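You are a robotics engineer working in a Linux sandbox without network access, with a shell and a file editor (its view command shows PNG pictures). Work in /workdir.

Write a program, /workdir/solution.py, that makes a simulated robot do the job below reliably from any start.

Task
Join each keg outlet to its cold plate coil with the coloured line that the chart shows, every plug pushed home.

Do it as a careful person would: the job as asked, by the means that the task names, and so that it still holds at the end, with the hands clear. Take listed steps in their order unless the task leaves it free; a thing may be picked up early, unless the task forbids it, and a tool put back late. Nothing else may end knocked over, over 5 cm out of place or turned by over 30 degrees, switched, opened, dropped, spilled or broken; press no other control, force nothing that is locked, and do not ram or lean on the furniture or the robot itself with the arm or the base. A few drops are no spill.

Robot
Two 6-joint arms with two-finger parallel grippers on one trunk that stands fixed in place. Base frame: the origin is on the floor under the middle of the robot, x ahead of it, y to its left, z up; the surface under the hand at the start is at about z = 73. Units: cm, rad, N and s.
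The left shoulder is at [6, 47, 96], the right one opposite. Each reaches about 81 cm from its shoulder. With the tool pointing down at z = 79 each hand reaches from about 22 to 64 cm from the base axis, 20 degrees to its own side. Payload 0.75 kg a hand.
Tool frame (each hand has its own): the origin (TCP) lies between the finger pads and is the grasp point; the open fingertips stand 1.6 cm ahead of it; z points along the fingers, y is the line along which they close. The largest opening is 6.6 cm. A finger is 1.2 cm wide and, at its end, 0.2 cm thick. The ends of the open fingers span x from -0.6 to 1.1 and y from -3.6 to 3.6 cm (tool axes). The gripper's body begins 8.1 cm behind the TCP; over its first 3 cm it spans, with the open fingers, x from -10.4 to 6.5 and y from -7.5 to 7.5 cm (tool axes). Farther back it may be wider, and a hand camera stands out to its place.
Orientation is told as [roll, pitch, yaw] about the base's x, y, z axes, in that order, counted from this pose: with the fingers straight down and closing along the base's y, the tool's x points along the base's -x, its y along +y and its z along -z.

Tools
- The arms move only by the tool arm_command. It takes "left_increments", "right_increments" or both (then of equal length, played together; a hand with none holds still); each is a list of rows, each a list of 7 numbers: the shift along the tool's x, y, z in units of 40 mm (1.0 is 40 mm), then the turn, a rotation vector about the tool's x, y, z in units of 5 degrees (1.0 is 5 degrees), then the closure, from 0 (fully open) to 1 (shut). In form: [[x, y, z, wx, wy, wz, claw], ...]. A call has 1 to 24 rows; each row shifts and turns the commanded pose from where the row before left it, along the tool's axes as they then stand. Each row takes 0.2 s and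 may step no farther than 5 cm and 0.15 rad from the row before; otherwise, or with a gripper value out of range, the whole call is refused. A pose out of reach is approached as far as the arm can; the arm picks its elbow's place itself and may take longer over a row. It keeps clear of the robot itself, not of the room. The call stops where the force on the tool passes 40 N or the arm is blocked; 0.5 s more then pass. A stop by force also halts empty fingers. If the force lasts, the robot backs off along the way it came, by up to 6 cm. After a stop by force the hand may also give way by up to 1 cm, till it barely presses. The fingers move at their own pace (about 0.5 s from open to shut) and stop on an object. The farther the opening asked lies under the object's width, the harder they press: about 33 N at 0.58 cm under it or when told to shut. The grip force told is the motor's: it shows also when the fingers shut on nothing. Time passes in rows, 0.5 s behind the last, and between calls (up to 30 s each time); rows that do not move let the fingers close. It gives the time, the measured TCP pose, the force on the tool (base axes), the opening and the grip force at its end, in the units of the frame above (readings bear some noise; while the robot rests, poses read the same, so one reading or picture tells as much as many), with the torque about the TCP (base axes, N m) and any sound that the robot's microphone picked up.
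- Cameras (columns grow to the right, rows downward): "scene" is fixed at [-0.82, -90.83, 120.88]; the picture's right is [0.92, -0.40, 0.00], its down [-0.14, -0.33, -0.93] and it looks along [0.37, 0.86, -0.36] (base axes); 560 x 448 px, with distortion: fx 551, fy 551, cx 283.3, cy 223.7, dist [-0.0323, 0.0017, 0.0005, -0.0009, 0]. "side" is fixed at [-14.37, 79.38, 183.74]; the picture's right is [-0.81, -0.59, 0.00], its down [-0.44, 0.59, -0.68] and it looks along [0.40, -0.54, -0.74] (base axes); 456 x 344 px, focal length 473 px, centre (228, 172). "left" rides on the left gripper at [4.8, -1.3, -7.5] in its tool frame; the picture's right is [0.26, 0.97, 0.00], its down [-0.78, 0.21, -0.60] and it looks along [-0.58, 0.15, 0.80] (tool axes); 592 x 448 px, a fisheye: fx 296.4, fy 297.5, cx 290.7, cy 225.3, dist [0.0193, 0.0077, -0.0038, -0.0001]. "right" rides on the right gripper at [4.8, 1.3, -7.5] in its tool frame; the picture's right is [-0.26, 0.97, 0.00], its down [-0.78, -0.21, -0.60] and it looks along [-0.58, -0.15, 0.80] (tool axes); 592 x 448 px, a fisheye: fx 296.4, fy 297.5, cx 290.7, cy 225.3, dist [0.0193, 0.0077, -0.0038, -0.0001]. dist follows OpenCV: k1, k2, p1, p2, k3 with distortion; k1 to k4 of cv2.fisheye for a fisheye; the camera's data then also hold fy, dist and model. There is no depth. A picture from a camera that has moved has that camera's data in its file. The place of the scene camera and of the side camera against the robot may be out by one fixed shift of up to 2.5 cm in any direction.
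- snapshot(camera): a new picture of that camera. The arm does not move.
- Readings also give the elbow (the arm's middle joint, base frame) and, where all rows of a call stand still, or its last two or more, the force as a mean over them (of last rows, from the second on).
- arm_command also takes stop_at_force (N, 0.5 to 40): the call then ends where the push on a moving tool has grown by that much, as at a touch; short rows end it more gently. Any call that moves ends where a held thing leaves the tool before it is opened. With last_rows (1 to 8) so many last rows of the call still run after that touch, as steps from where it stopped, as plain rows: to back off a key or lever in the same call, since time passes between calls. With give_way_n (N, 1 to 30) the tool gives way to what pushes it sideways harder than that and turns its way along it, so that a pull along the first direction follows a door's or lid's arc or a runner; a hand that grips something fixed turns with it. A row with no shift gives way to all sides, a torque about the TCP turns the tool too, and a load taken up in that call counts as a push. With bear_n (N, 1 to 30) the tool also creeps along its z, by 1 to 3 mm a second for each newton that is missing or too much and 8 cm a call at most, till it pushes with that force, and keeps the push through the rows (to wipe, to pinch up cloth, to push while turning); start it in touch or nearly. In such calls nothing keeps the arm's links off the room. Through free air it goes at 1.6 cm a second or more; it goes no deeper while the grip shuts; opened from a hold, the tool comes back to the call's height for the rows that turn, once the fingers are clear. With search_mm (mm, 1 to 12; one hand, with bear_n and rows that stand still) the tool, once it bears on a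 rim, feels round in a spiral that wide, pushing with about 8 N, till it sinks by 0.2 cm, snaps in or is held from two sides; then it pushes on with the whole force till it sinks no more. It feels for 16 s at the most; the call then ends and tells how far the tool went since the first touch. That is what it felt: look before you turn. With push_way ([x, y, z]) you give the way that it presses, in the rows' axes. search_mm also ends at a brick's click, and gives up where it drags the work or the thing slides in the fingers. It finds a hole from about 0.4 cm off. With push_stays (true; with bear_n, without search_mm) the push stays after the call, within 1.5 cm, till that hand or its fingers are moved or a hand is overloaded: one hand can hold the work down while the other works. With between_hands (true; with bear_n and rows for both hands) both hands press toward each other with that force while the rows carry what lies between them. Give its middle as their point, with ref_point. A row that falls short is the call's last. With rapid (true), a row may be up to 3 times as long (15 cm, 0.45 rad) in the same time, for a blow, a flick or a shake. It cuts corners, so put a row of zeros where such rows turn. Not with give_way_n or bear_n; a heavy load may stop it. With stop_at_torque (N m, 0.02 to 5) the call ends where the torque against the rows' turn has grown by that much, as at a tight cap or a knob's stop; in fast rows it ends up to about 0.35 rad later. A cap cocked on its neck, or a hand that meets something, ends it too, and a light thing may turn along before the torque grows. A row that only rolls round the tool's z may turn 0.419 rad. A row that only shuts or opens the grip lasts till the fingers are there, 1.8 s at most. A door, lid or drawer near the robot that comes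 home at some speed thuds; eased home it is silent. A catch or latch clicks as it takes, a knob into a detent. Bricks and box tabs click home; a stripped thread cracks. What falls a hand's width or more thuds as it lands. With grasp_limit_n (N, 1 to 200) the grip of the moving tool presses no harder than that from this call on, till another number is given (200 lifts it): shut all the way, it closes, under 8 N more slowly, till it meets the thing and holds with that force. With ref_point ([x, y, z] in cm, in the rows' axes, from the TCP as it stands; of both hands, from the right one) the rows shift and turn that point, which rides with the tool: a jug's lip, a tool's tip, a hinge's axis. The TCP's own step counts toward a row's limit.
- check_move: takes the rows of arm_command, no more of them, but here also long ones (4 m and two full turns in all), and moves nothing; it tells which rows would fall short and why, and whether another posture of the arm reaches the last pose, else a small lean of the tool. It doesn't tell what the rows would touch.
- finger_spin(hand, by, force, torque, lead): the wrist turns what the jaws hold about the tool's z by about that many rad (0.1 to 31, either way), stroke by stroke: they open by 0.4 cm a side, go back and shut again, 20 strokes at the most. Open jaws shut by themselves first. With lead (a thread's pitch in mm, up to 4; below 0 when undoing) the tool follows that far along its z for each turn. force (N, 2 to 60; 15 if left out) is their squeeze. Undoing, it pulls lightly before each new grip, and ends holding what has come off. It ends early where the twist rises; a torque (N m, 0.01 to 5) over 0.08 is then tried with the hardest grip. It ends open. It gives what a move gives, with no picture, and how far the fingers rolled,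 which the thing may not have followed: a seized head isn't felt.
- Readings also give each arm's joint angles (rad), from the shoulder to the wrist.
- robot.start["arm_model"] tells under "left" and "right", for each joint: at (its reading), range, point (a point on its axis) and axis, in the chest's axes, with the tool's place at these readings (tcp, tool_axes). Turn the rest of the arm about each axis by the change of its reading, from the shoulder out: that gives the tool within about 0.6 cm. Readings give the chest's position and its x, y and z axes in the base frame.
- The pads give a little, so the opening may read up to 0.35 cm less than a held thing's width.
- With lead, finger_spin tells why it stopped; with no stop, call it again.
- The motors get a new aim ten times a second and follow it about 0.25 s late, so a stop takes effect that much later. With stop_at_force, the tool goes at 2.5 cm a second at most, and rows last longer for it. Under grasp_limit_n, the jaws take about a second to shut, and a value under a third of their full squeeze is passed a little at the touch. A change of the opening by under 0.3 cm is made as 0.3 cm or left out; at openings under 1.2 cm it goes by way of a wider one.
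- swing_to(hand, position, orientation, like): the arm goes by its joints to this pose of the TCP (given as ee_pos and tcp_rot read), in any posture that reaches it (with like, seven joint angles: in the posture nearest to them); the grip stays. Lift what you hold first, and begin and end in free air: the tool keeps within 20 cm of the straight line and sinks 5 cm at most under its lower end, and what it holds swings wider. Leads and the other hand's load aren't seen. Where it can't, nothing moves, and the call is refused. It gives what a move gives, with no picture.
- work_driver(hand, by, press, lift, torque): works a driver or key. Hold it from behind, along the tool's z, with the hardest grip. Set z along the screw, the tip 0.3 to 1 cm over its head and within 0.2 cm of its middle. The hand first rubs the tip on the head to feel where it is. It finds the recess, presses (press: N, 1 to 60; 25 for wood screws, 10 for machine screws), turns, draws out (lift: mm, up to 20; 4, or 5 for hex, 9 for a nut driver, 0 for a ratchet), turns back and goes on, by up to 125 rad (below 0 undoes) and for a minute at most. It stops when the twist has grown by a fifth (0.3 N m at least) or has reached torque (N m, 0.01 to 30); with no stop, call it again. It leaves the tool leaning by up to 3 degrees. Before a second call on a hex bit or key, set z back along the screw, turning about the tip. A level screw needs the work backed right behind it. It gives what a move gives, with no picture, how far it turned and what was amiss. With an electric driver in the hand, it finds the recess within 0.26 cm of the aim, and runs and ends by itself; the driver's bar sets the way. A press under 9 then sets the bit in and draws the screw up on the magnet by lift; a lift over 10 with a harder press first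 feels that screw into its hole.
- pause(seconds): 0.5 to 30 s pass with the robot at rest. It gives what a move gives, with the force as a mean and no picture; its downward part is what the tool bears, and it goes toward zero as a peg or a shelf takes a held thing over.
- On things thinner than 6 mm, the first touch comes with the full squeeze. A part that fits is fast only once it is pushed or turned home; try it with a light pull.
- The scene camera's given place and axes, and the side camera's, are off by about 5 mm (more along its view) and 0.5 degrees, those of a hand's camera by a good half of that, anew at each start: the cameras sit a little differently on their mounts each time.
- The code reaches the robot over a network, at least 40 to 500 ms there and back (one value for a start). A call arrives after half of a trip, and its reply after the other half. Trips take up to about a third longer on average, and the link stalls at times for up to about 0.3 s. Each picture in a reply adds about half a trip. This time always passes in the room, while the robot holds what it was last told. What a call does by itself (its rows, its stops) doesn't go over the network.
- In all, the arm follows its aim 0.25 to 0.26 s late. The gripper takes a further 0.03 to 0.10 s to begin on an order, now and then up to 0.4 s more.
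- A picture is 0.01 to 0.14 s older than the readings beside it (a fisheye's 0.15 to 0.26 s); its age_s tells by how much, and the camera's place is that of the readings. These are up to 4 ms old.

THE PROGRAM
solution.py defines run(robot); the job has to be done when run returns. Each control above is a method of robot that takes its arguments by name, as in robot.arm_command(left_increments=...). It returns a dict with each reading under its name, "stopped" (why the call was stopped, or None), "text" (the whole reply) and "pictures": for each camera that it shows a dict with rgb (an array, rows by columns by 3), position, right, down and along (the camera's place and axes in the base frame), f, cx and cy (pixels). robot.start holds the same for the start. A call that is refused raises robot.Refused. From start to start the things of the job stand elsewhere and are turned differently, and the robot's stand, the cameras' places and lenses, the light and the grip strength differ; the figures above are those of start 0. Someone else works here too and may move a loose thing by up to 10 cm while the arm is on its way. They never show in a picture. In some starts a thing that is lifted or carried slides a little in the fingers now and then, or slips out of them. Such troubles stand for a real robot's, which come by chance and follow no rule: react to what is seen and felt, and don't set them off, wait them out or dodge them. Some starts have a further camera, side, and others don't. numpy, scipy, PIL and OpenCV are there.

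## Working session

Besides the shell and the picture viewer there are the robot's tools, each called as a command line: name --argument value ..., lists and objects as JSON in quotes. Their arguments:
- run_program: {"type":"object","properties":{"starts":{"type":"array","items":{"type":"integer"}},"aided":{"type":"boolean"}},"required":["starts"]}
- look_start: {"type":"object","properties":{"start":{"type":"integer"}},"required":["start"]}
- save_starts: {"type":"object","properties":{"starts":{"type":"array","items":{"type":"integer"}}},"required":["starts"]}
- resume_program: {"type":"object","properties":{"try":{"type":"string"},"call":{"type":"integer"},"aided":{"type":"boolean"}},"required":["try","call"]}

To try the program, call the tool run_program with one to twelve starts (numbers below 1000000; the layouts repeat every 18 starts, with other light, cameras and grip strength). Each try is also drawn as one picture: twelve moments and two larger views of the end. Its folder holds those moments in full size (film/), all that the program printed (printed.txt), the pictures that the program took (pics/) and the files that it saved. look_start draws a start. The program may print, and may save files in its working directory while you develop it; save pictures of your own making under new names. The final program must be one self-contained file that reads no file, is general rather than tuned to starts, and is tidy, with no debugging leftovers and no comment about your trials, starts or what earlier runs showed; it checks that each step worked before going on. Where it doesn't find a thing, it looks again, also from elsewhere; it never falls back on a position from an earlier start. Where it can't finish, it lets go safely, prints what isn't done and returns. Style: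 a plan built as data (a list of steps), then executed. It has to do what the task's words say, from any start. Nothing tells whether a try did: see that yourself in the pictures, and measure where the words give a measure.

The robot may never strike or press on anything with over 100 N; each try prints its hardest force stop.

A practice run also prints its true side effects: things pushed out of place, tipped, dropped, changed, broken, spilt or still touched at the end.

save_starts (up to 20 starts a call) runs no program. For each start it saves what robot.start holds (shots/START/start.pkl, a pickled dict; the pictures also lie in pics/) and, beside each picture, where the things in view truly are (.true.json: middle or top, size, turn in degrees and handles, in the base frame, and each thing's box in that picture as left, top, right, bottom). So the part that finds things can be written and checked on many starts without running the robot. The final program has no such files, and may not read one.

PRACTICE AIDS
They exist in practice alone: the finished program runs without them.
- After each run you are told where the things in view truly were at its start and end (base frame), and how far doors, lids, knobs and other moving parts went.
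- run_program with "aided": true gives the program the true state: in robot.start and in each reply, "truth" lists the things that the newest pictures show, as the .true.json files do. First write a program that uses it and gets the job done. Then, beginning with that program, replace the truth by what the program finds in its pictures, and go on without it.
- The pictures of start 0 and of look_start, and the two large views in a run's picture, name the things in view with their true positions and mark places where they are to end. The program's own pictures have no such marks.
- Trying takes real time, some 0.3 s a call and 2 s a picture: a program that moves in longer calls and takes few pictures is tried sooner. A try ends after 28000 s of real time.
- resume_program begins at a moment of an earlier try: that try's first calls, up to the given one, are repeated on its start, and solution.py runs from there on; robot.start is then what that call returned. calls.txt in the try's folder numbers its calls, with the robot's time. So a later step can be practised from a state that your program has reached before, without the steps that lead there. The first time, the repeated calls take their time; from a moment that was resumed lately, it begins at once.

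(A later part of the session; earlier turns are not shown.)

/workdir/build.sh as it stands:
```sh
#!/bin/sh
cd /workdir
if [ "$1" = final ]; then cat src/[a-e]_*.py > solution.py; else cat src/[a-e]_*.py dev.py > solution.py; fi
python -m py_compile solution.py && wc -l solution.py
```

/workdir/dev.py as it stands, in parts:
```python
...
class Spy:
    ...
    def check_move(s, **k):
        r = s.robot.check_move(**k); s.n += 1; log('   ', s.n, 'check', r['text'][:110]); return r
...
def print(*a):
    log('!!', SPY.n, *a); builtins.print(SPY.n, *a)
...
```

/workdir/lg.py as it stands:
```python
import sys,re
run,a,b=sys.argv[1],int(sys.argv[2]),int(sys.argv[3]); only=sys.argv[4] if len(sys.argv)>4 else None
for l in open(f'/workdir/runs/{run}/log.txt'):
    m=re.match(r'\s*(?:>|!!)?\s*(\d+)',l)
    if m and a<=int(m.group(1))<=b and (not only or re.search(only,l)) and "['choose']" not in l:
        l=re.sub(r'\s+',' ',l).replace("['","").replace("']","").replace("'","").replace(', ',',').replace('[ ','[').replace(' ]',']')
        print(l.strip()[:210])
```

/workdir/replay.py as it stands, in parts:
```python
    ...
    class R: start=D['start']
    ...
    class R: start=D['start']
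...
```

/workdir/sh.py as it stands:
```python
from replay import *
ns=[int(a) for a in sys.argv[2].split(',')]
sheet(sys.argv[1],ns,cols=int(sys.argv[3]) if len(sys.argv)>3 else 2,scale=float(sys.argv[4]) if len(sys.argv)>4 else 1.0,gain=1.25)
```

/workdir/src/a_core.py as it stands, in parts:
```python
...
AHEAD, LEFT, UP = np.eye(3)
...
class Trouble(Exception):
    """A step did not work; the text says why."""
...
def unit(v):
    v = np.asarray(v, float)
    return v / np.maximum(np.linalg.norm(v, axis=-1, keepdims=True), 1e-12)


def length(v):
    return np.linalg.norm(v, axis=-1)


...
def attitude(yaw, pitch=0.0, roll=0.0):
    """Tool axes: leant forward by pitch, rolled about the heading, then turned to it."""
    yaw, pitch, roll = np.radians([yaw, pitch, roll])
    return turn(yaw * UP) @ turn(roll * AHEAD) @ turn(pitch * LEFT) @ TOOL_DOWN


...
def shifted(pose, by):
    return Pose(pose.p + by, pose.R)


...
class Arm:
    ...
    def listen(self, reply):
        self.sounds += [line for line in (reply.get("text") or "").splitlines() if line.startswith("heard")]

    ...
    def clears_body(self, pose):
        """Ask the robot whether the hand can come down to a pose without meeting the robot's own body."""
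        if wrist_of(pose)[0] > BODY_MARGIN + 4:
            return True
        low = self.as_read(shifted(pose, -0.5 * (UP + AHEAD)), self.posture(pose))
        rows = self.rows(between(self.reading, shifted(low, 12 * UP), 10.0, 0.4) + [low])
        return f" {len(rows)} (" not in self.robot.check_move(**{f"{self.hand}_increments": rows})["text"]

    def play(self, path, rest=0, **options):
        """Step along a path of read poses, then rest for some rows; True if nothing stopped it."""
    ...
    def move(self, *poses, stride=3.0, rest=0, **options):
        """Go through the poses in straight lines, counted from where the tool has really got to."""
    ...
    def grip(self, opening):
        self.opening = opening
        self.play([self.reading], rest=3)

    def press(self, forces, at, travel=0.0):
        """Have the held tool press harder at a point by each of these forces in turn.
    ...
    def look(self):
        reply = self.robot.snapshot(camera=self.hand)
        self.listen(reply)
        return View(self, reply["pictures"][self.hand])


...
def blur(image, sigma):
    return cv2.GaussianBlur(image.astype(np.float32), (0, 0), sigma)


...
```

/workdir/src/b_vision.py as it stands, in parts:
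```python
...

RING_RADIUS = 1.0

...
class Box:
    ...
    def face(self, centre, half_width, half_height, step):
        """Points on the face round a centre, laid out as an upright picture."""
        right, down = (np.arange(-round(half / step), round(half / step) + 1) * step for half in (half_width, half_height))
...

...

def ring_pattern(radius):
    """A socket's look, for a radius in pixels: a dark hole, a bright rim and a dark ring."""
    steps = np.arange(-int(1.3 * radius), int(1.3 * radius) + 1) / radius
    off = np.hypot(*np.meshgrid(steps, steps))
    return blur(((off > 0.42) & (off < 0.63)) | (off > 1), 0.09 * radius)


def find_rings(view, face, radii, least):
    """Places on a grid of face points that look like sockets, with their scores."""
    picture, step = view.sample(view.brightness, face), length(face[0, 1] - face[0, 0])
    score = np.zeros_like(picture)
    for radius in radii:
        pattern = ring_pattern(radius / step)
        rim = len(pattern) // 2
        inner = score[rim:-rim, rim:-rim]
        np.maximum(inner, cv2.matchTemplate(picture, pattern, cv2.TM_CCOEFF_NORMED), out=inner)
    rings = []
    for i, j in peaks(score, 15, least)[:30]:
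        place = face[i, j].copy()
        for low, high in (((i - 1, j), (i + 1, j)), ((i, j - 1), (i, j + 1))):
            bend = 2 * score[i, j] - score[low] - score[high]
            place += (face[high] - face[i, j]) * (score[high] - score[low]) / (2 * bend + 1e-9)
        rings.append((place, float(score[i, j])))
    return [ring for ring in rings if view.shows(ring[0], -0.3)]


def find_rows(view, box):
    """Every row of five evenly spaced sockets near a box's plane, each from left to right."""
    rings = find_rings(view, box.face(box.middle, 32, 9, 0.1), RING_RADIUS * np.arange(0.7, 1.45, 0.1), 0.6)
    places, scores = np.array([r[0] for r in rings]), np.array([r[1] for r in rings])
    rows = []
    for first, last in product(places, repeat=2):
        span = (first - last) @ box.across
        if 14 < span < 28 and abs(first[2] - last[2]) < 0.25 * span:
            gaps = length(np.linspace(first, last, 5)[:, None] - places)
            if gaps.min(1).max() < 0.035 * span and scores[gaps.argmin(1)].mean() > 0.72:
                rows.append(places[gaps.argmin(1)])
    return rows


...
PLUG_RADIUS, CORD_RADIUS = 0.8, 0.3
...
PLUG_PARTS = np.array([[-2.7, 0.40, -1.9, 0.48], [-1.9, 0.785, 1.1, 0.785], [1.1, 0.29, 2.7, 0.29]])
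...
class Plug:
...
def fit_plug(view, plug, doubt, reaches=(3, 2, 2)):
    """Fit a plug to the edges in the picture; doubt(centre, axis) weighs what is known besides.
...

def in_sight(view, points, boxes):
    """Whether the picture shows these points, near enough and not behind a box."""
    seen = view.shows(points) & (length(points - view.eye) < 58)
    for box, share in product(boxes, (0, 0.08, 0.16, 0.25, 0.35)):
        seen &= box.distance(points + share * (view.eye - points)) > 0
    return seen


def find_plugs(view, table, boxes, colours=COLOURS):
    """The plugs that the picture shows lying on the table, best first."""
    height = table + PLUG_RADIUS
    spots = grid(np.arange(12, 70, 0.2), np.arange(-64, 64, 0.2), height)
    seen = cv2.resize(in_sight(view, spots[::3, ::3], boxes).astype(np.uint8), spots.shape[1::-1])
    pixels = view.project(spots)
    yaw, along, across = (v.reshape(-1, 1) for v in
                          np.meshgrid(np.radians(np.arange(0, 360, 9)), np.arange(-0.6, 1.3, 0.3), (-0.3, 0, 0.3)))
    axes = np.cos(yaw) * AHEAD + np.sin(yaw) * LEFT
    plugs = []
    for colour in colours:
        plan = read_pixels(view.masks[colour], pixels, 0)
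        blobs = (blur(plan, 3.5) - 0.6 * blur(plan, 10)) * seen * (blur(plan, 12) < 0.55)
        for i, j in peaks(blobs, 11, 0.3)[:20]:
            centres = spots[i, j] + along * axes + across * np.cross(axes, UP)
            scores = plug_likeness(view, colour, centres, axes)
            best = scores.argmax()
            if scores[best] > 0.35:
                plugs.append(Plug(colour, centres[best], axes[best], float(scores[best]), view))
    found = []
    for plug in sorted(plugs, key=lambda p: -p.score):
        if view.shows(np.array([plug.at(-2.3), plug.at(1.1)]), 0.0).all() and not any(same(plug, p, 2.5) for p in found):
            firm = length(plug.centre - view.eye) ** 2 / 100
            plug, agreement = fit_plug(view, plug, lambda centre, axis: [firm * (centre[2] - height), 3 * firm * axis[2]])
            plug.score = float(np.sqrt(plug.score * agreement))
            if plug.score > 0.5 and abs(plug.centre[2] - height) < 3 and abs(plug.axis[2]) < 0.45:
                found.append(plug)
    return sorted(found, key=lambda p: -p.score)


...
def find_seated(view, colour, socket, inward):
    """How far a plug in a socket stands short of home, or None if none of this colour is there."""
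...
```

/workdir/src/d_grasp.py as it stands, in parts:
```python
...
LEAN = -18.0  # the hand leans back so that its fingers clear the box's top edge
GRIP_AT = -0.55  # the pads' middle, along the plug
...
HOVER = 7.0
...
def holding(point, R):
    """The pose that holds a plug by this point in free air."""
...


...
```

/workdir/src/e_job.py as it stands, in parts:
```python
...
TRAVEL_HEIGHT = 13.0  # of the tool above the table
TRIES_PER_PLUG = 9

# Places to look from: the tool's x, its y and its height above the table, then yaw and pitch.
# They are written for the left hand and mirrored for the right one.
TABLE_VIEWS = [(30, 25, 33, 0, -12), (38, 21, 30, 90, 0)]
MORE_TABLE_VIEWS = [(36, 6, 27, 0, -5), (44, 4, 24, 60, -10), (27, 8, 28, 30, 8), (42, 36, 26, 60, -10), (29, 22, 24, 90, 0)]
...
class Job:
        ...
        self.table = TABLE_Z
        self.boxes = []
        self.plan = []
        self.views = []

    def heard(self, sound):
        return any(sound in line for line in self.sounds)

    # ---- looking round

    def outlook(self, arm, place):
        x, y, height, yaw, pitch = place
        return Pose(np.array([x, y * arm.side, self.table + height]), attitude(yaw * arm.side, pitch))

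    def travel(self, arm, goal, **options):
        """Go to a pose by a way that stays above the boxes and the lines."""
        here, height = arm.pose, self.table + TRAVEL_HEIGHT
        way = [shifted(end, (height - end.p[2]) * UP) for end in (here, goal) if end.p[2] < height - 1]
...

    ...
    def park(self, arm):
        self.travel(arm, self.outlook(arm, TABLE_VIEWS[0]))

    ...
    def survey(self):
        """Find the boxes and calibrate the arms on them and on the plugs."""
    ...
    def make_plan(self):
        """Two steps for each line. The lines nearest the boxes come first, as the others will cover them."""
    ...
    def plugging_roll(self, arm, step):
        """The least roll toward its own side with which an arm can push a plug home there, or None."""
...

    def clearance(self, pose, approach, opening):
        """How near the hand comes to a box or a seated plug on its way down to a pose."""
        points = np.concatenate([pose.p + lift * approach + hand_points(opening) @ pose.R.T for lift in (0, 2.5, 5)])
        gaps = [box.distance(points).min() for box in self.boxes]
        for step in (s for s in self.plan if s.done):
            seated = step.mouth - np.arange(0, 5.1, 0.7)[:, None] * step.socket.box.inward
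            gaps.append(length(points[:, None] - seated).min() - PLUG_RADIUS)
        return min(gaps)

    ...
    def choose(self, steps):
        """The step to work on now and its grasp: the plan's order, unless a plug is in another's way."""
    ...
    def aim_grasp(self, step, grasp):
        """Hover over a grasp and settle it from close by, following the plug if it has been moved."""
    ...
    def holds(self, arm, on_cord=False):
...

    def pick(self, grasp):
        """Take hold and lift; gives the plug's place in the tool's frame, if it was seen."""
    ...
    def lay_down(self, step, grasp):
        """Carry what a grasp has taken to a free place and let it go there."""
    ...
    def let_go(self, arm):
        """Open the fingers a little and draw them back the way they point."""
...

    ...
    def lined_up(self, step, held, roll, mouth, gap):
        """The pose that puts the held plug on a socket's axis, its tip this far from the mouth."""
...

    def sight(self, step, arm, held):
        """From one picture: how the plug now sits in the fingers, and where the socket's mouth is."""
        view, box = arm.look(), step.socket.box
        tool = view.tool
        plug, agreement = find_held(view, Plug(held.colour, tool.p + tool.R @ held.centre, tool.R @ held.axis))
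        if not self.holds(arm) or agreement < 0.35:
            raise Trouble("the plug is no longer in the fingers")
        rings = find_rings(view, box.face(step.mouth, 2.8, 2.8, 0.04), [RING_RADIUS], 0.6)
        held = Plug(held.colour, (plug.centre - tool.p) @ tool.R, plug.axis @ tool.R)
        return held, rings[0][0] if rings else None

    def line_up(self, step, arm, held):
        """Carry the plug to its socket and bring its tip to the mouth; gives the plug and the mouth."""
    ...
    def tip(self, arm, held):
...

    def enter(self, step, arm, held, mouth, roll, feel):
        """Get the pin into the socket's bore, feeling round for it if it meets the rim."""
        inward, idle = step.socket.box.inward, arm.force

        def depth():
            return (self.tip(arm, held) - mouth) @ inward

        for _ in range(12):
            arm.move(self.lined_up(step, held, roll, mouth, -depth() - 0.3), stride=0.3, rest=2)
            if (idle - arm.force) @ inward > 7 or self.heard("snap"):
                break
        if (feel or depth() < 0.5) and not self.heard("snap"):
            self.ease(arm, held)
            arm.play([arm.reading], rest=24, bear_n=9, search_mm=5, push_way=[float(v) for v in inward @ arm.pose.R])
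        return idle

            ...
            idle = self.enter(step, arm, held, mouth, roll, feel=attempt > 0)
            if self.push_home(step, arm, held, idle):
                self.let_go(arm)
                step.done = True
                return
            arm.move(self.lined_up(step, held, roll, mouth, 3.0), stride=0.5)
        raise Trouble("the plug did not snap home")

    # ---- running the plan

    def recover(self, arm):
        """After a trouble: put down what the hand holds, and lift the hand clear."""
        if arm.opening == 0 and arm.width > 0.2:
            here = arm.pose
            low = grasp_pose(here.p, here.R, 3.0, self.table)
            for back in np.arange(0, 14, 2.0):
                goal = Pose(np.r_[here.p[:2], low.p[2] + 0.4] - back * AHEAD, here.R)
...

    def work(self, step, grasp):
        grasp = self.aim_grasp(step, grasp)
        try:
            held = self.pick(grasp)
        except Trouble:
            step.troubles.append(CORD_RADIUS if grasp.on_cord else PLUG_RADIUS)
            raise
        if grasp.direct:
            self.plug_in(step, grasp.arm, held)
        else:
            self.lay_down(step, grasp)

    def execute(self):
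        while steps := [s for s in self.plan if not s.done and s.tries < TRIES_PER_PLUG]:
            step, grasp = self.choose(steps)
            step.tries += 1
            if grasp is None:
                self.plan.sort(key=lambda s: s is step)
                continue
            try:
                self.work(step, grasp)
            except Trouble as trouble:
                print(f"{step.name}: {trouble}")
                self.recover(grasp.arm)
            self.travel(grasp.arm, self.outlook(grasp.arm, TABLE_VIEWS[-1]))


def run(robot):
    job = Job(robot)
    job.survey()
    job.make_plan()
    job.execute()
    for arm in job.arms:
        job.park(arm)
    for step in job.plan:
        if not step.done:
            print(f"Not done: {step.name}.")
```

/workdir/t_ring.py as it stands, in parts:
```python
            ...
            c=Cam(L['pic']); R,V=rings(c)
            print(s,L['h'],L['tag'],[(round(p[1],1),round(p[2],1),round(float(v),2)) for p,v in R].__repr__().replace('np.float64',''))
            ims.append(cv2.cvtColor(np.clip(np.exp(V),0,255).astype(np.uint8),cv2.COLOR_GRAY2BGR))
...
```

```bash
cd /workdir && python - <<'EOF'
def sub(f,a,b):
    s=open(f).read(); assert a in s,(f,a[:60]); open(f,'w').write(s.replace(a,b,1))
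A,B,D,E='src/a_core.py','src/b_vision.py','src/d_grasp.py','src/e_job.py'
sub(A,'''        return f" {len(rows)} (" not in self.robot.check_move(**{f"{self.hand}_increments": rows})["text"]
''','''        reply = self.robot.check_move(**{f"{self.hand}_increments": rows})
        self.listen(reply)
        return f" {len(rows)} (" not in reply["text"]
''')
sub(B,"RING_RADIUS = 1.0","RING_RADIUS = 1.03")
sub(B,'''def ring_pattern(radius):
    """A socket's look, for a radius in pixels: a dark hole, a bright rim and a dark ring."""
    steps = np.arange(-int(1.3 * radius), int(1.3 * radius) + 1) / radius
    off = np.hypot(*np.meshgrid(steps, steps))
    return blur(((off > 0.42) & (off < 0.63)) | (off > 1), 0.09 * radius)


def find_rings(view, face, radii, least):''','''def ring_pattern(radius):
    """A socket's look (a dark hole, a bright rim, a dark ring) and each pixel's distance in radii."""
    steps = np.arange(-int(1.3 * radius), int(1.3 * radius) + 1) / radius
    off = np.hypot(*np.meshgrid(steps, steps))
    return blur(((off > 0.42) & (off < 0.63)) | (off > 1), 0.09 * radius), off


def find_rings(view, face, radii, least, surround=2.0):''')
sub(B,'''        pattern = ring_pattern(radius / step)
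''','''        pattern, off = ring_pattern(radius / step)
        match = cv2.matchTemplate(picture, pattern, cv2.TM_CCOEFF_NORMED, mask=(off < surround).astype(np.float32))
''')
sub(B,"np.maximum(inner, cv2.matchTemplate(picture, pattern, cv2.TM_CCOEFF_NORMED), out=inner)","np.maximum(inner, np.where(np.abs(match) <= 1, match, 0), out=inner)")
sub(B,'''def find_rows(view''','''def find_mouth(view, box, expected):
    """The mouth of an empty socket from close by, where a finger may cover some of its ring; or None."""
    rings = find_rings(view, box.face(expected, 2.4, 2.4, 0.04), [RING_RADIUS], 0.58, 1.13)
    return rings[0][0] if rings else None


def find_rows(view''')
sub(B,'''            firm = length(plug.centre - view.eye) ** 2 / 100
            plug, agreement = fit_plug(view, plug, lambda centre, axis: [firm * (centre[2] - height), 3 * firm * axis[2]])
            plug.score = float(np.sqrt(plug.score * agreement))
            if plug.score > 0.5 and abs(plug.centre[2] - height) < 3 and abs(plug.axis[2]) < 0.45:
''','''            plug, agreement = fit_lying(view, plug, table)
            plug.score = float(np.sqrt(plug.score * agreement))
            if plug.score > 0.5 and abs(plug.centre[2] - height) < 3 and abs(plug.axis[2]) < 0.55:
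''')
sub(B,'''def in_sight(view''','''def fit_lying(view, plug, table):
    """Fit a plug that lies flat on the table or, held up by its cord, rests on its nose."""
    far = length(plug.centre - view.eye)

    def doubt(centre, axis):
        lowest = min(centre[2] + along * axis[2] - radius for along, radius in PLUG_PARTS.reshape(-1, 2))
        return far ** 2 / 100 * np.array([lowest - table, 2.5 * axis[2]])

    guesses = [(plug, (3, 2, 2))]
    if far < 26:
        raised = Plug(plug.colour, plug.centre + 0.4 * unit(view.eye - plug.centre), unit(plug.axis - 0.25 * UP), plug.score)
        guesses += [(plug, (7, 4, 2, 2)), (raised, (7, 4, 2, 2))]
    return max((fit_plug(view, guess, doubt, reaches) for guess, reaches in guesses), key=lambda fit: fit[1])


def in_sight(view''')
s=open(E).read()
i=s.index("    def enter(self"); j=s.index("    # ---- running the plan")
s=s[:i]+'''    def enter(self, step, arm, held, mouth, roll):
        """Creep forward till the plug bears on something; True if its pin is then in the bore."""
        inward, idle = step.socket.box.inward, arm.force

        def depth():
            return (self.tip(arm, held) - mouth) @ inward

        for _ in range(12):
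            arm.move(self.lined_up(step, held, roll, mouth, -depth() - 0.3), stride=0.3, rest=2)
            if (idle - arm.force) @ inward > 7 or self.heard("snap"):
                break
        return depth() > 0.5

    def push_home(self, step, arm, held, idle, entered):
        """Push till the plug snaps home, with no load to the side, which would jam the pin.

        Where it sticks, the hand wiggles it or feels round for the way in."""
        box = step.socket.box
        for feel in (0 if entered else 10, 13, 17):
            if feel and not self.heard("snap"):
                self.ease(arm, held)
                way = [float(v) for v in box.inward @ arm.pose.R]
                arm.play([arm.reading], rest=24, bear_n=feel, search_mm=5, push_way=way)
            for push, wiggle in PUSHES:
                lacking = push * box.inward - (idle - arm.force)
                circle = [wiggle * (np.cos(a) * box.across + np.sin(a) * UP) for a in np.linspace(0, 2 * np.pi, 9) if wiggle]
                forces = [0.9 * lacking, *np.diff([0 * UP, *circle, 0 * UP], axis=0)]
                if self.heard("snap") or not arm.press(forces, self.tip(arm, held)):
                    break
        if self.heard("snap") and not arm.stopped:
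            arm.press([0.7 * (15 * box.inward - (idle - arm.force))], self.tip(arm, held))
        self.ease(arm, held)
        return self.heard("snap")

    def ease(self, arm, held):
        """Take the load off the arm, so that it does not jump when the fingers open."""
        for _ in range(4):
            if length(arm.force) < 3:
                break
            arm.press([0.9 * arm.force], self.tip(arm, held))

    def plug_in(self, step, arm, held):
        for _ in range(3):
            held, mouth, roll = self.line_up(step, arm, held)
            self.forget("snap")
            idle = arm.force
            if self.push_home(step, arm, held, idle, self.enter(step, arm, held, mouth, roll)):
                self.let_go(arm)
                step.done = True
                return
            arm.move(self.lined_up(step, held, roll, mouth, 3.0), stride=0.5)
        raise Trouble("the plug did not snap home")

    # ---- checking

    def seat_pose(self, step, arm, gap):
        """The pose that holds a plug which stands this far short of home."""
        box = step.socket.box
        point = step.mouth - (PLUG_PARTS[1, 2] - GRIP_AT + gap) * box.inward
        return holding(point, attitude(box.yaw, LEAN, self.plugging_roll(arm, step)))

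    def check_seat(self, step, arm):
        """How far a plug stands short of home: infinite if the socket is empty, None if it can't be seen."""
        box, arm.opening = step.socket.box, 5.0
        for back, aside in ((0, 0), (3, 1.5), (1.5, -1.5)):
            self.travel(arm, shifted(self.seat_pose(step, arm, back), HOVER * UP + aside * box.across))
            view = arm.look()
            gap = find_seated(view, step.colour, step.mouth, box.inward)
            if gap is not None:
                return gap
            if find_mouth(view, box, step.mouth) is not None:
                return np.inf
        return None

    def reseat(self, step, arm, gap):
        """Grip a plug where it stands in its socket and push it on."""
        pose, inward = self.seat_pose(step, arm, gap), step.socket.box.inward
        arm.opening = 2.9
        self.travel(arm, shifted(pose, -4 * pose.R[:, 2]))
        for height in (2.0, 1.0, 0.0):
            arm.move(shifted(pose, -height * pose.R[:, 2]), stride=0.5, rest=2, stop_at_force=8)
        arm.grip(0.0)
        if self.holds(arm):
            centre = step.mouth - (PLUG_PARTS[1, 2] + gap) * inward
            self.forget("snap")
            self.push_home(step, arm, Plug(step.colour, (centre - pose.p) @ pose.R, inward @ pose.R), 0 * UP, True)
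        self.let_go(arm)

    def inspect(self, step, arm):
        """Look at a plug that has snapped home; push it on, or take its step up again, if it is not."""
        gap = self.check_seat(step, arm)
        for _ in range(2):
            if gap is not None and HOME_WITHIN < gap < np.inf:
                self.reseat(step, arm, gap)
                gap = self.check_seat(step, arm)
        step.done = gap is None or gap <= HOME_WITHIN

    def inspect_all(self):
        self.forget("pop")
        for arm in self.arms:
            for step in sorted((s for s in self.plan if s.done and self.plugger(s) is arm), key=lambda s: s.mouth[1]):
                self.inspect(step, arm)
            self.park(arm)

'''+s[j:]
i=s.index("    def work(self")
s=s[:i]+'''    def work(self, step, grasp):
        for arm in self.arms:
            if arm is not grasp.arm:
                self.park(arm)
        grasp = self.aim_grasp(step, grasp)
        try:
            held = self.pick(grasp)
        except Trouble:
            step.troubles.append(CORD_RADIUS if grasp.on_cord else PLUG_RADIUS)
            raise
        if grasp.direct:
            self.plug_in(step, grasp.arm, held)
            self.inspect(step, grasp.arm)
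        else:
            self.lay_down(step, grasp)

    def open_steps(self):
        return [step for step in self.plan if not step.done and step.tries < TRIES_PER_PLUG]

    def execute(self):
        """Work through the plan. All plugs are looked at again at the end, and when one is heard to pop."""
        while self.open_steps():
            step, grasp = self.choose(self.open_steps())
            step.tries += 1
            if grasp is None:
                self.plan.sort(key=lambda s: s.colour == step.colour)
            else:
                try:
                    self.work(step, grasp)
                except Trouble as trouble:
                    print(f"Trouble with {step.name}: {trouble}.")
                    self.recover(grasp.arm)
                self.travel(grasp.arm, self.outlook(grasp.arm, TABLE_VIEWS[-1]))
            if self.heard("pop") or not self.open_steps():
                self.inspect_all()


def run(robot):
    job = Job(robot)
    try:
        job.survey()
        job.make_plan()
        job.execute()
    except (Trouble, robot.Refused) as trouble:
        print(f"The work stops here: {trouble}.")
    for arm, action in product(job.arms, (job.recover, job.park)):
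        try:
            action(arm)
        except (Trouble, robot.Refused) as trouble:
            print(f"The {arm.hand} hand may not be clear: {trouble}.")
    undone = [step.name for step in job.plan if not step.done] if job.plan else ["all of the lines"]
    print("Not done: " + "; ".join(undone) + "." if undone else "All ten plugs are home.")


'''
open(E,'w').write(s)
sub(E,'''        rings = find_rings(view, box.face(step.mouth, 2.8, 2.8, 0.04), [RING_RADIUS], 0.6)
''','')
sub(E,"return held, rings[0][0] if rings else None","return held, find_mouth(view, box, step.mouth)")
sub(E,'''    # ---- looking round
''','''    def forget(self, sound):
        self.sounds[:] = [line for line in self.sounds if sound not in line]

    # ---- looking round
''')
sub(E,"self.travel(arm, self.outlook(arm, TABLE_VIEWS[0]))","self.travel(arm, self.outlook(arm, ASIDE))")
sub(E,"TABLE_VIEWS = [","ASIDE = (30, 33, 33, 0, -12)\nTABLE_VIEWS = [")
sub(E,"TRIES_PER_PLUG = 9\n","TRIES_PER_PLUG = 9\nHOME_WITHIN = 0.27\nPUSHES = [(10, 0), (14, 0), (17, 0), (19, 0), (18, 3), (22, 0), (20, 5)]  # ahead, and round about\n")
sub(E,'''    def clearance(self''','''    def plugger(self, step):
        return min(self.arms, key=lambda arm: (self.plugging_roll(arm, step) is None, -step.mouth[1] * arm.side))

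    def clearance(self''')
EOF
./build.sh && python bench.py 015_start0
```

```text
1527 solution.py
0 21 {'hit': 22, 'miss': 1, 'false': 0, 'seated': 2} xy [0.08 0.14 0.28] z [0.04 0.14 0.14] yaw [0.83 2.24 3.36] tilt [1.64 3.37 7.06]
21 35 {'hit': 5, 'miss': 1, 'false': 0, 'seated': 0} xy [0.27 0.78 0.88] z [0.11 0.15 0.15] yaw [  1.45 141.91 176.74] tilt [1.3  2.39 2.42]
35 60 {'hit': 104, 'miss': 4, 'false': 7, 'seated': 23} xy [0.17 0.28 0.95] z [0.08 0.09 0.32] yaw [ 1.33  3.35 15.84] tilt [ 0.33  4.89 16.26]
0150 64 black 39 false [ 0.52 52.69 19.53 73.97  0.    0.  ]
0150 66 black 47 false [ 0.5  51.17 19.76 73.97  0.    0.  ]
0150 308 black 48 false [ 0.58 52.16 19.34 73.97  0.    0.  ]
0150 352 black 48 false [ 0.57 52.27 19.45 73.97  0.    0.  ]
0150 395 black 48 false [ 0.57 52.26 19.38 73.97  0.    0.  ]
0150 478 black 48 false [ 0.57 52.22 19.44 73.97  0.    0.  ]
0150 741 black 48 false [ 0.56 52.29 19.42 73.97  0.    0.  ]
0150 748 black 20 miss [0. 0. 0. 0. 0. 0.]
```

run_program --starts '[0,7,3]' --aided true

```text
start 0: the program ran to its end; ended at 1150 s after 662 calls; force stops 0; side effects: none; picture: runs/017_start0/film.png
truly, at the start (base frame, cm): green beer line middle [34.9, -8.5, 73.4]; green line plug middle [40.8, 21.1, 73.8], turned -23.0 degrees; green line plug middle [34.3, -38.8, 73.8], turned 180.0 degrees; orange beer line middle [30.6, 2.2, 73.5]; orange line plug middle [34.3, 32.3, 73.8], turned 178.0 degrees; orange line plug middle [22.9, -27.1, 73.8], turned -21.0 degrees; black beer line middle [48.7, 3.4, 73.4]; black line plug middle [54.9, 33.1, 73.8], turned 173.0 degrees; black line plug middle [44.2, -26.5, 73.8], turned 174.0 degrees; yellow beer line middle [29.8, -6.3, 73.4]; yellow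 line plug middle [29.8, 24.0, 73.9], turned -158.0 degrees; yellow line plug middle [31.9, -36.5, 73.9], turned -27.0 degrees; blue beer line middle [51.0, -13.6, 73.5]; blue line plug middle [45.0, 15.5, 73.8], turned -143.0 degrees; blue line plug middle [51.2, -43.9, 73.8], turned -1.0 degrees; line chart middle [77.6, 24.3, 86.3], turned -86.0 degrees
truly, at the end (base frame, cm): green beer line middle [38.7, 2.1, 75.2]; green line plug middle [52.4, 19.5, 77.5], turned 80.0 degrees; green line plug middle [52.4, -14.5, 77.5], turned -93.0 degrees; orange beer line middle [37.4, 2.2, 75.3]; orange line plug middle [52.4, 14.5, 77.5], turned 88.0 degrees; orange line plug middle [52.4, -9.5, 77.5], turned -90.0 degrees; black beer line middle [41.1, -9.0, 75.9]; black line plug middle [52.3, 9.4, 77.5], turned -86.0 degrees; black line plug middle [52.4, -24.5, 77.5], turned -90.0 degrees; yellow beer line middle [37.3, -6.6, 75.8]; yellow line plug middle [52.3, 4.5, 77.5], turned 91.0 degrees; yellow line plug middle [52.4, -19.5, 77.5], turned 90.0 degrees; blue beer line middle [38.8, -14.9, 75.4]; blue line plug middle [52.3, -0.5, 77.5], turned 90.0 degrees; blue line plug middle [52.4, -29.5, 77.5], turned -89.0 degrees
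248 Trouble with the blue line in keg outlet 5 from the left: the plug has tipped in the fingers.
662 All ten plugs are home.
done 10 tries [2, 1, 3, 1, 1, 1, 1, 2, 1, 1] cpu 39

start 7: the program ran to its end; ended at 1512 s after 806 calls; force stops 1, the hardest at 40 N; side effects: none; picture: runs/017_start7/film.png
truly, at the start (base frame, cm): green beer line middle [34.2, 12.6, 73.4]; green line plug middle [34.3, 42.7, 73.8], turned -173.0 degrees; green line plug middle [32.2, -17.5, 73.8], turned 180.0 degrees; orange beer line middle [25.2, 3.2, 73.4]; orange line plug middle [23.8, 33.6, 73.8], turned -178.0 degrees; orange line plug middle [26.6, -27.1, 73.8], turned 3.0 degrees; black beer line middle [48.8, 14.5, 73.5]; black line plug middle [46.3, 44.8, 73.8], turned -176.0 degrees; black line plug middle [51.3, -15.8, 73.8], turned 3.0 degrees; yellow beer line middle [36.5, -6.2, 73.5]; yellow line plug middle [26.7, 21.9, 73.8], turned 28.0 degrees; yellow line plug middle [37.9, -36.2, 73.8], turned 174.0 degrees; blue beer line middle [48.8, 2.5, 73.6]; blue line plug middle [45.8, 32.6, 73.8], turned 6.0 degrees; blue line plug middle [51.0, -27.8, 73.8], turned -175.0 degrees; line chart middle [77.6, 28.7, 86.3], turned -90.0 degrees
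truly, at the end (base frame, cm): green beer line middle [38.6, 12.0, 75.5]; green line plug middle [52.4, 29.5, 77.5], turned -88.0 degrees; green line plug middle [52.4, -4.5, 77.5], turned -95.0 degrees; orange beer line middle [37.2, 11.8, 75.4]; orange line plug middle [52.4, 24.5, 77.5], turned -90.0 degrees; orange line plug middle [52.2, 0.5, 77.4], turned -93.0 degrees; black beer line middle [39.5, 4.0, 75.7]; black line plug middle [52.4, 19.5, 77.5], turned 90.0 degrees; black line plug middle [52.4, -14.5, 77.5], turned -91.0 degrees; yellow beer line middle [37.4, 2.4, 75.2]; yellow line plug middle [52.4, 14.5, 77.5], turned -89.0 degrees; yellow line plug middle [52.4, -9.5, 77.5], turned -97.0 degrees; blue beer line middle [39.2, -4.7, 75.0]; blue line plug middle [52.4, 9.5, 77.5], turned -88.0 degrees; blue line plug middle [52.4, -19.5, 77.5], turned -90.0 degrees
166 Trouble with the black line in coil 4 from the left: there is no room for the fingers.
436 Trouble with the black line in coil 4 from the left: the plug is not where it was seen.
637 Trouble with the orange line in coil 1 from the left: there is no room for the fingers.
652 Trouble with the orange line in coil 1 from the left: there is no room for the fingers.
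672 Trouble with the orange line in coil 1 from the left: the fingers closed to 0.0 cm.
695 Trouble with the orange line in coil 1 from the left: the fingers closed to 0.0 cm.
720 Trouble with the orange line in coil 1 from the left: something lies under the fingers.
742 Trouble with the orange line in coil 1 from the left: the fingers closed to 0.0 cm.
759 Trouble with the orange line in coil 1 from the left: there is no room for the fingers.
780 Trouble with the orange line in coil 1 from the left: the fingers closed to 0.0 cm.
806 Not done: the orange line in coil 1 from the left.
done 9 tries [1, 3, 1, 1, 1, 1, 1, 1, 2, 9] cpu 51

start 3: the program ran to its end; ended at 950 s after 543 calls; force stops 0; side effects: none; picture: runs/017_start3/film.png
truly, at the start (base frame, cm): green beer line middle [34.6, -8.4, 73.5]; green line plug middle [35.7, 21.8, 73.8], turned -1.0 degrees; green line plug middle [33.6, -38.7, 73.8], turned 179.0 degrees; orange beer line middle [26.4, -3.8, 73.4]; orange line plug middle [26.8, 26.6, 73.8], turned 179.0 degrees; orange line plug middle [26.0, -34.2, 73.8], turned 0.0 degrees; black beer line middle [35.0, 4.8, 73.7]; black line plug middle [33.0, 35.1, 73.8], turned -178.0 degrees; black line plug middle [39.0, -25.2, 73.8], turned 12.0 degrees; yellow beer line middle [30.8, -8.8, 73.4]; yellow line plug middle [31.3, 21.6, 73.8], turned 179.0 degrees; yellow line plug middle [30.3, -39.2, 73.8], turned -1.0 degrees; blue beer line middle [42.5, -7.8, 73.4]; blue line plug middle [46.1, 22.4, 73.8], turned 173.0 degrees; blue line plug middle [38.9, -38.0, 73.8], turned 173.0 degrees
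truly, at the end (base frame, cm): green beer line middle [40.0, -0.9, 75.5]; green line plug middle [52.4, 19.5, 77.5], turned -89.0 degrees; green line plug middle [52.4, -14.5, 77.5], turned -89.0 degrees; orange beer line middle [37.5, 1.1, 75.6]; orange line plug middle [52.4, 14.5, 77.5], turned -87.0 degrees; orange line plug middle [52.4, -9.5, 77.5], turned -87.0 degrees; black beer line middle [39.3, -5.7, 75.2]; black line plug middle [52.4, 9.5, 77.5], turned 90.0 degrees; black line plug middle [52.4, -24.5, 77.5], turned 90.0 degrees; yellow beer line middle [37.4, -8.4, 75.1]; yellow line plug middle [52.4, 4.5, 77.5], turned -88.0 degrees; yellow line plug middle [52.4, -19.5, 77.5], turned -88.0 degrees; blue beer line middle [39.0, -11.1, 75.6]; blue line plug middle [52.4, -0.5, 77.5], turned -90.0 degrees; blue line plug middle [52.4, -29.5, 77.5], turned -91.0 degrees
543 All ten plugs are home.
done 10 tries [1, 1, 1, 2, 1, 1, 1, 1, 1, 1] cpu 29
```

```bash
cd /workdir; python lg.py 017_start7 545 640 | grep -v "ease\|find_held\|loose_pl" | cut -c1-200; grep -n "40 N\|force on the tool passed\|passes" runs/017_start7/log.txt | cut -c1-330 | head
```

```text
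546 995.6 push_home l [51.32,0.48,78.29] F [-10.7 3.3 -0.6] w 1.42 [(orange,[52.4,0.6,77.5],90)] the left tool went since the first touch: [0.2,0.12,0.08]
547 997.5 push_home l [51.32,0.51,78.29] F [-1.3 -13. -3.7] w 1.42 [(orange,[52.4,0.6,77.5],90)]
548 999.5 push_home l [51.31,0.53,78.34] F [-11.5 -2.2 -9.5] w 1.42 [(orange,[52.4,0.6,77.5],89)]
549 1001.7 push_home l [51.34,0.54,78.32] F [-15.7 -0.2 -3.1] w 1.42 [(orange,[52.4,0.6,77.5],89)]
550 1003.5 push_home l [51.35,0.56,78.31] F [-20.3 -0.2 1.2] w 1.42 [(orange,[52.4,0.6,77.5],89)]
551 1005.7 push_home l [51.36,0.47,78.26] F [1.7 -0.4 4.3] w 1.42 [(orange,[52.4,0.6,77.5],90)] stopped in row 8 (left hand): the arm was blocked; the commanded pose is now the measured one
554 1026.8 push_home l [51.59,0.58,78.38] F [-11.2 3.2 -0.3] w 1.42 [(orange,[52.4,0.6,77.6],88)] the left tool went since the first touch: [0.17,0.08,0.2]
555 1028.6 push_home l [51.61,0.53,78.32] F [-14.1 -0.9 2.4] w 1.42 [(orange,[52.4,0.6,77.5],89)]
556 1030.2 push_home l [51.59,0.55,78.33] F [-15.5 -0.9 -5.8] w 1.42 [(orange,[52.4,0.6,77.5],89)]
557 1032.1 push_home l [51.61,0.54,78.31] F [-16.8 0.4 2.8] w 1.42 [(orange,[52.4,0.6,77.5],89)]
558 1033.9 push_home l [51.6,0.55,78.33] F [-17.4 -1.9 -1.2] w 1.42 [(orange,[52.4,0.6,77.5],89)]
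559 1036.0 push_home l [51.62,0.49,78.23] F [1. -0.9 4.3] w 1.42 [(orange,[52.4,0.6,77.5],89)] stopped in row 8 (left hand): the arm was blocked; the commanded pose is now the measured one
> 563 push_home (<orange L0>) -> False
564 1044.3 let_go l [51.33,0.4,78.15] F [0.3 -0.5 0.7] w 2.84 [(orange,[52.4,0.5,77.5],90)]
565 1045.6 let_go l [50.95,1.1,78.95] F [4.2 -4.7 -1.4] w 2.84 [(orange,[52.4,0.5,77.5],90)]
566 1047.2 let_go l [50.73,1.54,85.04] F [4. -3.8 -1.1] w 2.84 []
> 566 let_go () -> None
> 566 reseat (<orange L0>) -> None
567 1048.6 check_seat l [51.42,0.51,85.22] F [3.8 -3.9 -1.2] w 5.02 []
> 568 find_seated (view568) -> 0.30
> 568 check_seat (<orange L0>) -> 0.30
569 1050.5 reseat l [50.3,1.68,83.86] F [0.3 -0.2 0.9] w 2.94 []
570 1053.2 reseat l [50.07,1.19,79.49] F [-2.4 2.4 1.] w 2.94 [(orange,[52.4,0.5,77.5],90)]
571 1054.7 reseat l [50.71,0.51,79.13] F [-2.8 2.8 0.4] w 2.94 [(orange,[52.4,0.5,77.5],90)]
572 1056.1 reseat l [51.07,0.16,78.3] F [-3.2 2.9 0.8] w 2.94 [(orange,[52.4,0.5,77.5],90)]
573 1057.5 reseat l [51.08,0.21,78.21] F [-3.4 3.2 1.2] w 1.45 [(orange,[52.4,0.4,77.5],90)]
574 1060.7 push_home l [51.09,0.26,78.21] F [-12.4 3.2 2.] w 1.42 [(orange,[52.4,0.5,77.5],90)]
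575 1062.9 push_home l [51.08,0.31,78.26] F [-15.9 0.2 -0.7] w 1.42 [(orange,[52.4,0.5,77.5],90)]
576 1064.6 push_home l [51.09,0.32,78.26] F [-18.1 3.4 1.8] w 1.42 [(orange,[52.4,0.5,77.5],90)]
577 1066.7 push_home l [51.12,0.27,78.2] F [-18.2 -0.2 -0.1] w 1.42 [(orange,[52.4,0.5,77.5],90)] stopped in row 7 (left hand): the arm was blocked; the commanded pose is now the measured one
582 1093.4 push_home l [51.43,0.37,78.14] F [-10.6 2.4 0.2] w 1.42 [(orange,[52.4,0.5,77.6],88)] the left tool went since the first touch: [0.39,0.16,0.03],stopped in row 24 (left hand): it sank and b
583 1095.0 push_home l [51.42,0.39,78.15] F [1.9 -3.6 0.2] w 1.42 [(orange,[52.4,0.5,77.6],88)]
584 1098.6 push_home l [51.42,0.45,78.22] F [-15.8 2.1 -5.2] w 1.42 [(orange,[52.4,0.5,77.6],88)]
585 1100.8 push_home l [51.45,0.45,78.21] F [-19. 1.8 3.] w 1.42 [(orange,[52.4,0.5,77.6],88)]
586 1102.7 push_home l [51.46,0.45,78.22] F [-18.1 0.9 0.5] w 1.42 [(orange,[52.4,0.5,77.6],88)]
587 1104.0 push_home l [51.48,0.36,78.11] F [1.9 -0.8 3.5] w 1.42 [(orange,[52.4,0.5,77.5],89)] stopped in row 4 (left hand): the arm was blocked; the commanded pose is now the measured one
590 1124.5 push_home l [51.47,0.74,78.45] F [-11.1 3.2 -2.5] w 1.42 [(orange,[52.3,0.7,77.6],87)] the left tool went since the first touch: [-0.02,0.29,0.29]
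591 1126.3 push_home l [51.49,0.74,78.44] F [-4.8 -11.7 -5.8] w 1.42 [(orange,[52.3,0.7,77.6],87)]
592 1128.1 push_home l [51.51,0.71,78.42] F [-11.2 -1.5 -2.2] w 1.42 [(orange,[52.3,0.7,77.6],87)]
593 1130.1 push_home l [51.52,0.73,78.41] F [-19.6 1.5 -1.2] w 1.42 [(orange,[52.3,0.7,77.6],87)]
594 1131.7 push_home l [51.52,0.72,78.4] F [-19.9 1. 2.4] w 1.42 [(orange,[52.3,0.7,77.6],87)]
595 1133.6 push_home l [51.53,0.61,78.27] F [2.5 -2.9 2.9] w 1.42 [(orange,[52.3,0.6,77.6],88)] stopped in row 7 (left hand): the arm was blocked (hand on something outside); the commanded pose is now
> 599 push_home (<orange L0>) -> False
600 1142.3 let_go l [50.97,0.42,77.74] F [-0.6 0.4 1.8] w 2.84 [(orange,[52.3,0.5,77.5],90)]
601 1143.7 let_go l [50.49,1.17,78.16] F [5. -4.9 -2.] w 2.84 [(orange,[52.3,0.5,77.5],90)]
602 1145.3 let_go l [50.66,1.72,84.6] F [2.8 -2.8 -1.2] w 2.84 []
> 602 let_go () -> None
> 602 reseat (<orange L0>) -> None
603 1147.1 check_seat l [51.48,0.49,85.29] F [3.8 -3.8 -1.] w 5.02 []
> 604 find_seated (view604) -> 0.35
> 604 check_seat (<orange L0>) -> 0.35
> 604 inspect (<orange L0>) -> None
605 1149.2 check_seat l [51.68,8.66,85.71] F [3.7 -3.2 -0.9] w 5.02 []
> 606 find_seated (view606) -> 0.10
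> 606 check_seat (<blue L4>) -> 0.10
> 606 inspect (<blue L4>) -> None
607 1150.8 check_seat l [51.63,14.25,85.59] F [3.1 -2.6 -1.2] w 5.02 []
> 608 find_seated (view608) -> -0.05
> 608 check_seat (<yellow L3>) -> -0.05
> 608 inspect (<yellow L3>) -> None
609 1152.5 check_seat l [51.58,18.72,85.65] F [2.9 -2. -0.8] w 5.02 []
> 610 find_seated (view610) -> -0.00
> 610 check_seat (<black L2>) -> -0.00
> 610 inspect (<black L2>) -> None
611 1154.2 check_seat l [51.79,23.95,85.65] F [3. -1.4 -0.9] w 5.02 []
> 612 find_seated (view612) -> -0.05
> 612 check_seat (<orange L1>) -> -0.05
> 612 inspect (<orange L1>) -> None
613 1155.8 check_seat l [51.66,28.92,85.33] F [3.1 -1.4 -1.3] w 5.02 []
> 614 find_seated (view614) -> -0.10
> 614 check_seat (<green L0>) -> -0.10
> 614 inspect (<green L0>) -> None
615 1159.1 [] l [30.1,33.4,106.19] F [0.1 -0.2 -1.1] w 5.02 []
616 1163.5 check_seat r [51.46,-19.98,85.95] F [0.9 0.4 0.8] w 5.02 []
> 617 find_seated (view617) -> -0.10
> 617 check_seat (<blue R4>) -> -0.10
> 617 inspect (<blue R4>) -> None
618 1165.2 check_seat r [51.16,-15.17,84.73] F [-2.8 -2. 0.4] w 5.02 []
> 619 find_seated (view619) -> -0.35
> 619 check_seat (<black R3>) -> -0.35
> 619 inspect (<black R3>) -> None
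620 1167.0 check_seat r [51.47,-9.95,85.23] F [-3.2 -2.8 -0.2] w 5.02 []
> 621 find_seated (view621) -> -0.15
> 621 check_seat (<yellow R2>) -> -0.15
> 621 inspect (<yellow R2>) -> None
622 1168.7 check_seat r [51.58,-5.55,85.34] F [-3.3 -3. 0.3] w 5.02 []
> 623 find_seated (view623) -> -0.15
> 623 check_seat (<green R1>) -> -0.15
> 623 inspect (<green R1>) -> None
624 1172.7 [] r [29.76,-32.45,105.53] F [1.7 1. 0.9] w 5.02 []
> 632 choose () -> (<orange L0>,G(cost 9.1 left [44.84 3.22 74.8] z[0.31 0.03 -0.95] open 2.0 cord True direct False orange[55.46 3.07 73.88] ax[1. -0.04 0.] 0.58))
633 1192.2 [] r [29.33,-32.79,105.93] F [1.3 1.3 1.3] w 6.6 []
634 1195.8 aim_grasp l [44.87,2.35,82.87] F [0.2 -0.4 0.6] w 4.49 []
636 1198.7 aim_grasp l [51.11,1.26,81.72] F [0.8 -0.1 1.] w 4.49 []
!! 637 Trouble with the orange line in coil 1 from the left: there is no room for the fingers.
> 637 recover () -> None
638 1203.8 [] l [38.56,20.76,102.0] F [2.3 -1.8 0.4] w 4.49 []
840:    719 1360.1 ['touch_down'] l [49.36, 0.06, 77.87] F [-12.8  10.   13.2] w 1.82 [('orange', [52.3, 0.3, 77.2], 99)] ['stopped in row 1 (left hand): the force on the tool passed its limit at 40 N (the readings are from after the stop); the commanded pose is now the mea']
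```

```bash
cd /workdir && python sh.py 017_start7 568,606,610,619,621,623 3 0.9; grep -h "check_seat (" runs/017_*/log.txt | awk '{print $4,$5,$7}' | tr '\n' ' '; grep -h "^boxes" runs/017_*/log.txt | sed 's/np.float64//g; s/array//g' | cut -c1-420
```

```text
(<black L2>) -0.25 (<black R3>) -0.40 (<blue R4>) -0.35 (<blue R4>) 0.05 (<green L0>) -0.20 (<green R1>) -0.25 (<orange L1>) -0.30 (<orange R0>) -0.30 (<yellow L3>) -0.10 (<yellow R2>) -0.40 (<yellow L3>) -0.05 (<black L2>) -0.35 (<orange L1>) -0.20 (<green L0>) -0.15 (<blue R4>) -0.40 (<black R3>) -0.40 (<yellow R2>) -0.20 (<green R1>) -0.25 (<orange R0>) -0.35 (<blue R4>) -0.30 (<blue R4>) -0.10 (<blue R4>) 0.10 (<black L2>) -0.20 (<black R3>) -0.05 (<green R1>) 0.10 (<green L0>) -0.05 (<yellow R2>) 0.10 (<yellow L3>) -0.25 (<orange R0>) -0.00 (<orange L1>) -0.10 (<yellow L3>) -0.25 (<black L2>) -0.40 (<orange L1>) -0.05 (<green L0>) -0.15 (<blue R4>) 0.05 (<black R3>) -0.10 (<yellow R2>) 0.10 (<green R1>) 0.05 (<orange R0>) 0.05 (<blue R4>) None (<black L2>) -0.05 (<blue L4>) 0.25 (<yellow R2>) -0.15 (<orange L0>) -0.30 (<green R1>) -0.10 (<yellow L3>) -0.05 (<green L0>) -0.10 (<orange L1>) -0.15 (<blue R4>) -0.10 (<black R3>) -0.20 (<orange L0>) 0.35 (<orange L0>) 0.30 (<orange L0>) 0.35 (<blue L4>) 0.10 (<yellow L3>) -0.05 (<black L2>) -0.00 (<orange L1>) -0.05 (<green L0>) -0.10 (<blue R4>) -0.10 (<black R3>) -0.35 (<yellow R2>) -0.15 (<green R1>) -0.15 (<blue L4>) 0.15 (<yellow L3>) 0.15 (<black L2>) -0.05 (<orange L1>) -0.15 (<green L0>) -0.15 (<blue R4>) -0.00 (<black R3>) -0.25 (<yellow R2>) -0.30 (<green R1>) -0.10 boxes [(([53.51,  8.83, 77.67]), (-0.6706365083991295), (4.978863384078644)), (([ 53.13, -19.96,  77.71]), (-0.6644994513245308), (4.962601360024399))] 73.25852979463032 [([-0.04, -0.12, -0.01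,  2.47, -1.48, -1.14]), ([-1.32, -0.26,  0.06,  1.59,  1.68, -4.8 ])] [([ 0.  ,  0.27,  0.04,  0.  , -0.  , -0.  ]), ([ 0.36,  0.38, -0.16, -0.  , -0.  , -0.  ])]
boxes [(([52.13,  9.65, 77.79]), (-0.16685626160524758), (4.9870255097371015)), (([ 54.16, -19.82,  77.7 ]), (-0.34750528526247115), (5.026481798261066))] 73.26518669398503 [([ 0.  , -0.38,  0.48, -0.1 ,  3.62, -2.13]), ([-0.  ,  0.22, -0.35, -1.01, -0.87,  0.27])] [([-0.07,  0.27,  0.19, -0.  ,  0.  , -0.  ]), ([-0.3 , -0.29,  0.36, -0.  , -0.01,  0.  ])]
boxes [(([53.34, 19.48, 77.64]), (0.4071201445092271), (5.004001396392945)), (([53.58, -9.52, 77.6 ]), (0.41255849533951017), (4.999249606767264))] 73.08958800191587 [([-1.  , -0.2 , -0.11,  2.69,  1.29, -5.7 ]), ([ 0.9 , -0.04,  0.07, -2.48, -1.06,  1.66])] [([0.09, 0.3 , 0.  , 0.  , 0.01, 0.  ]), ([ 0.12,  0.26, -0.34,  0.  ,  0.  , -0.  ])]
```

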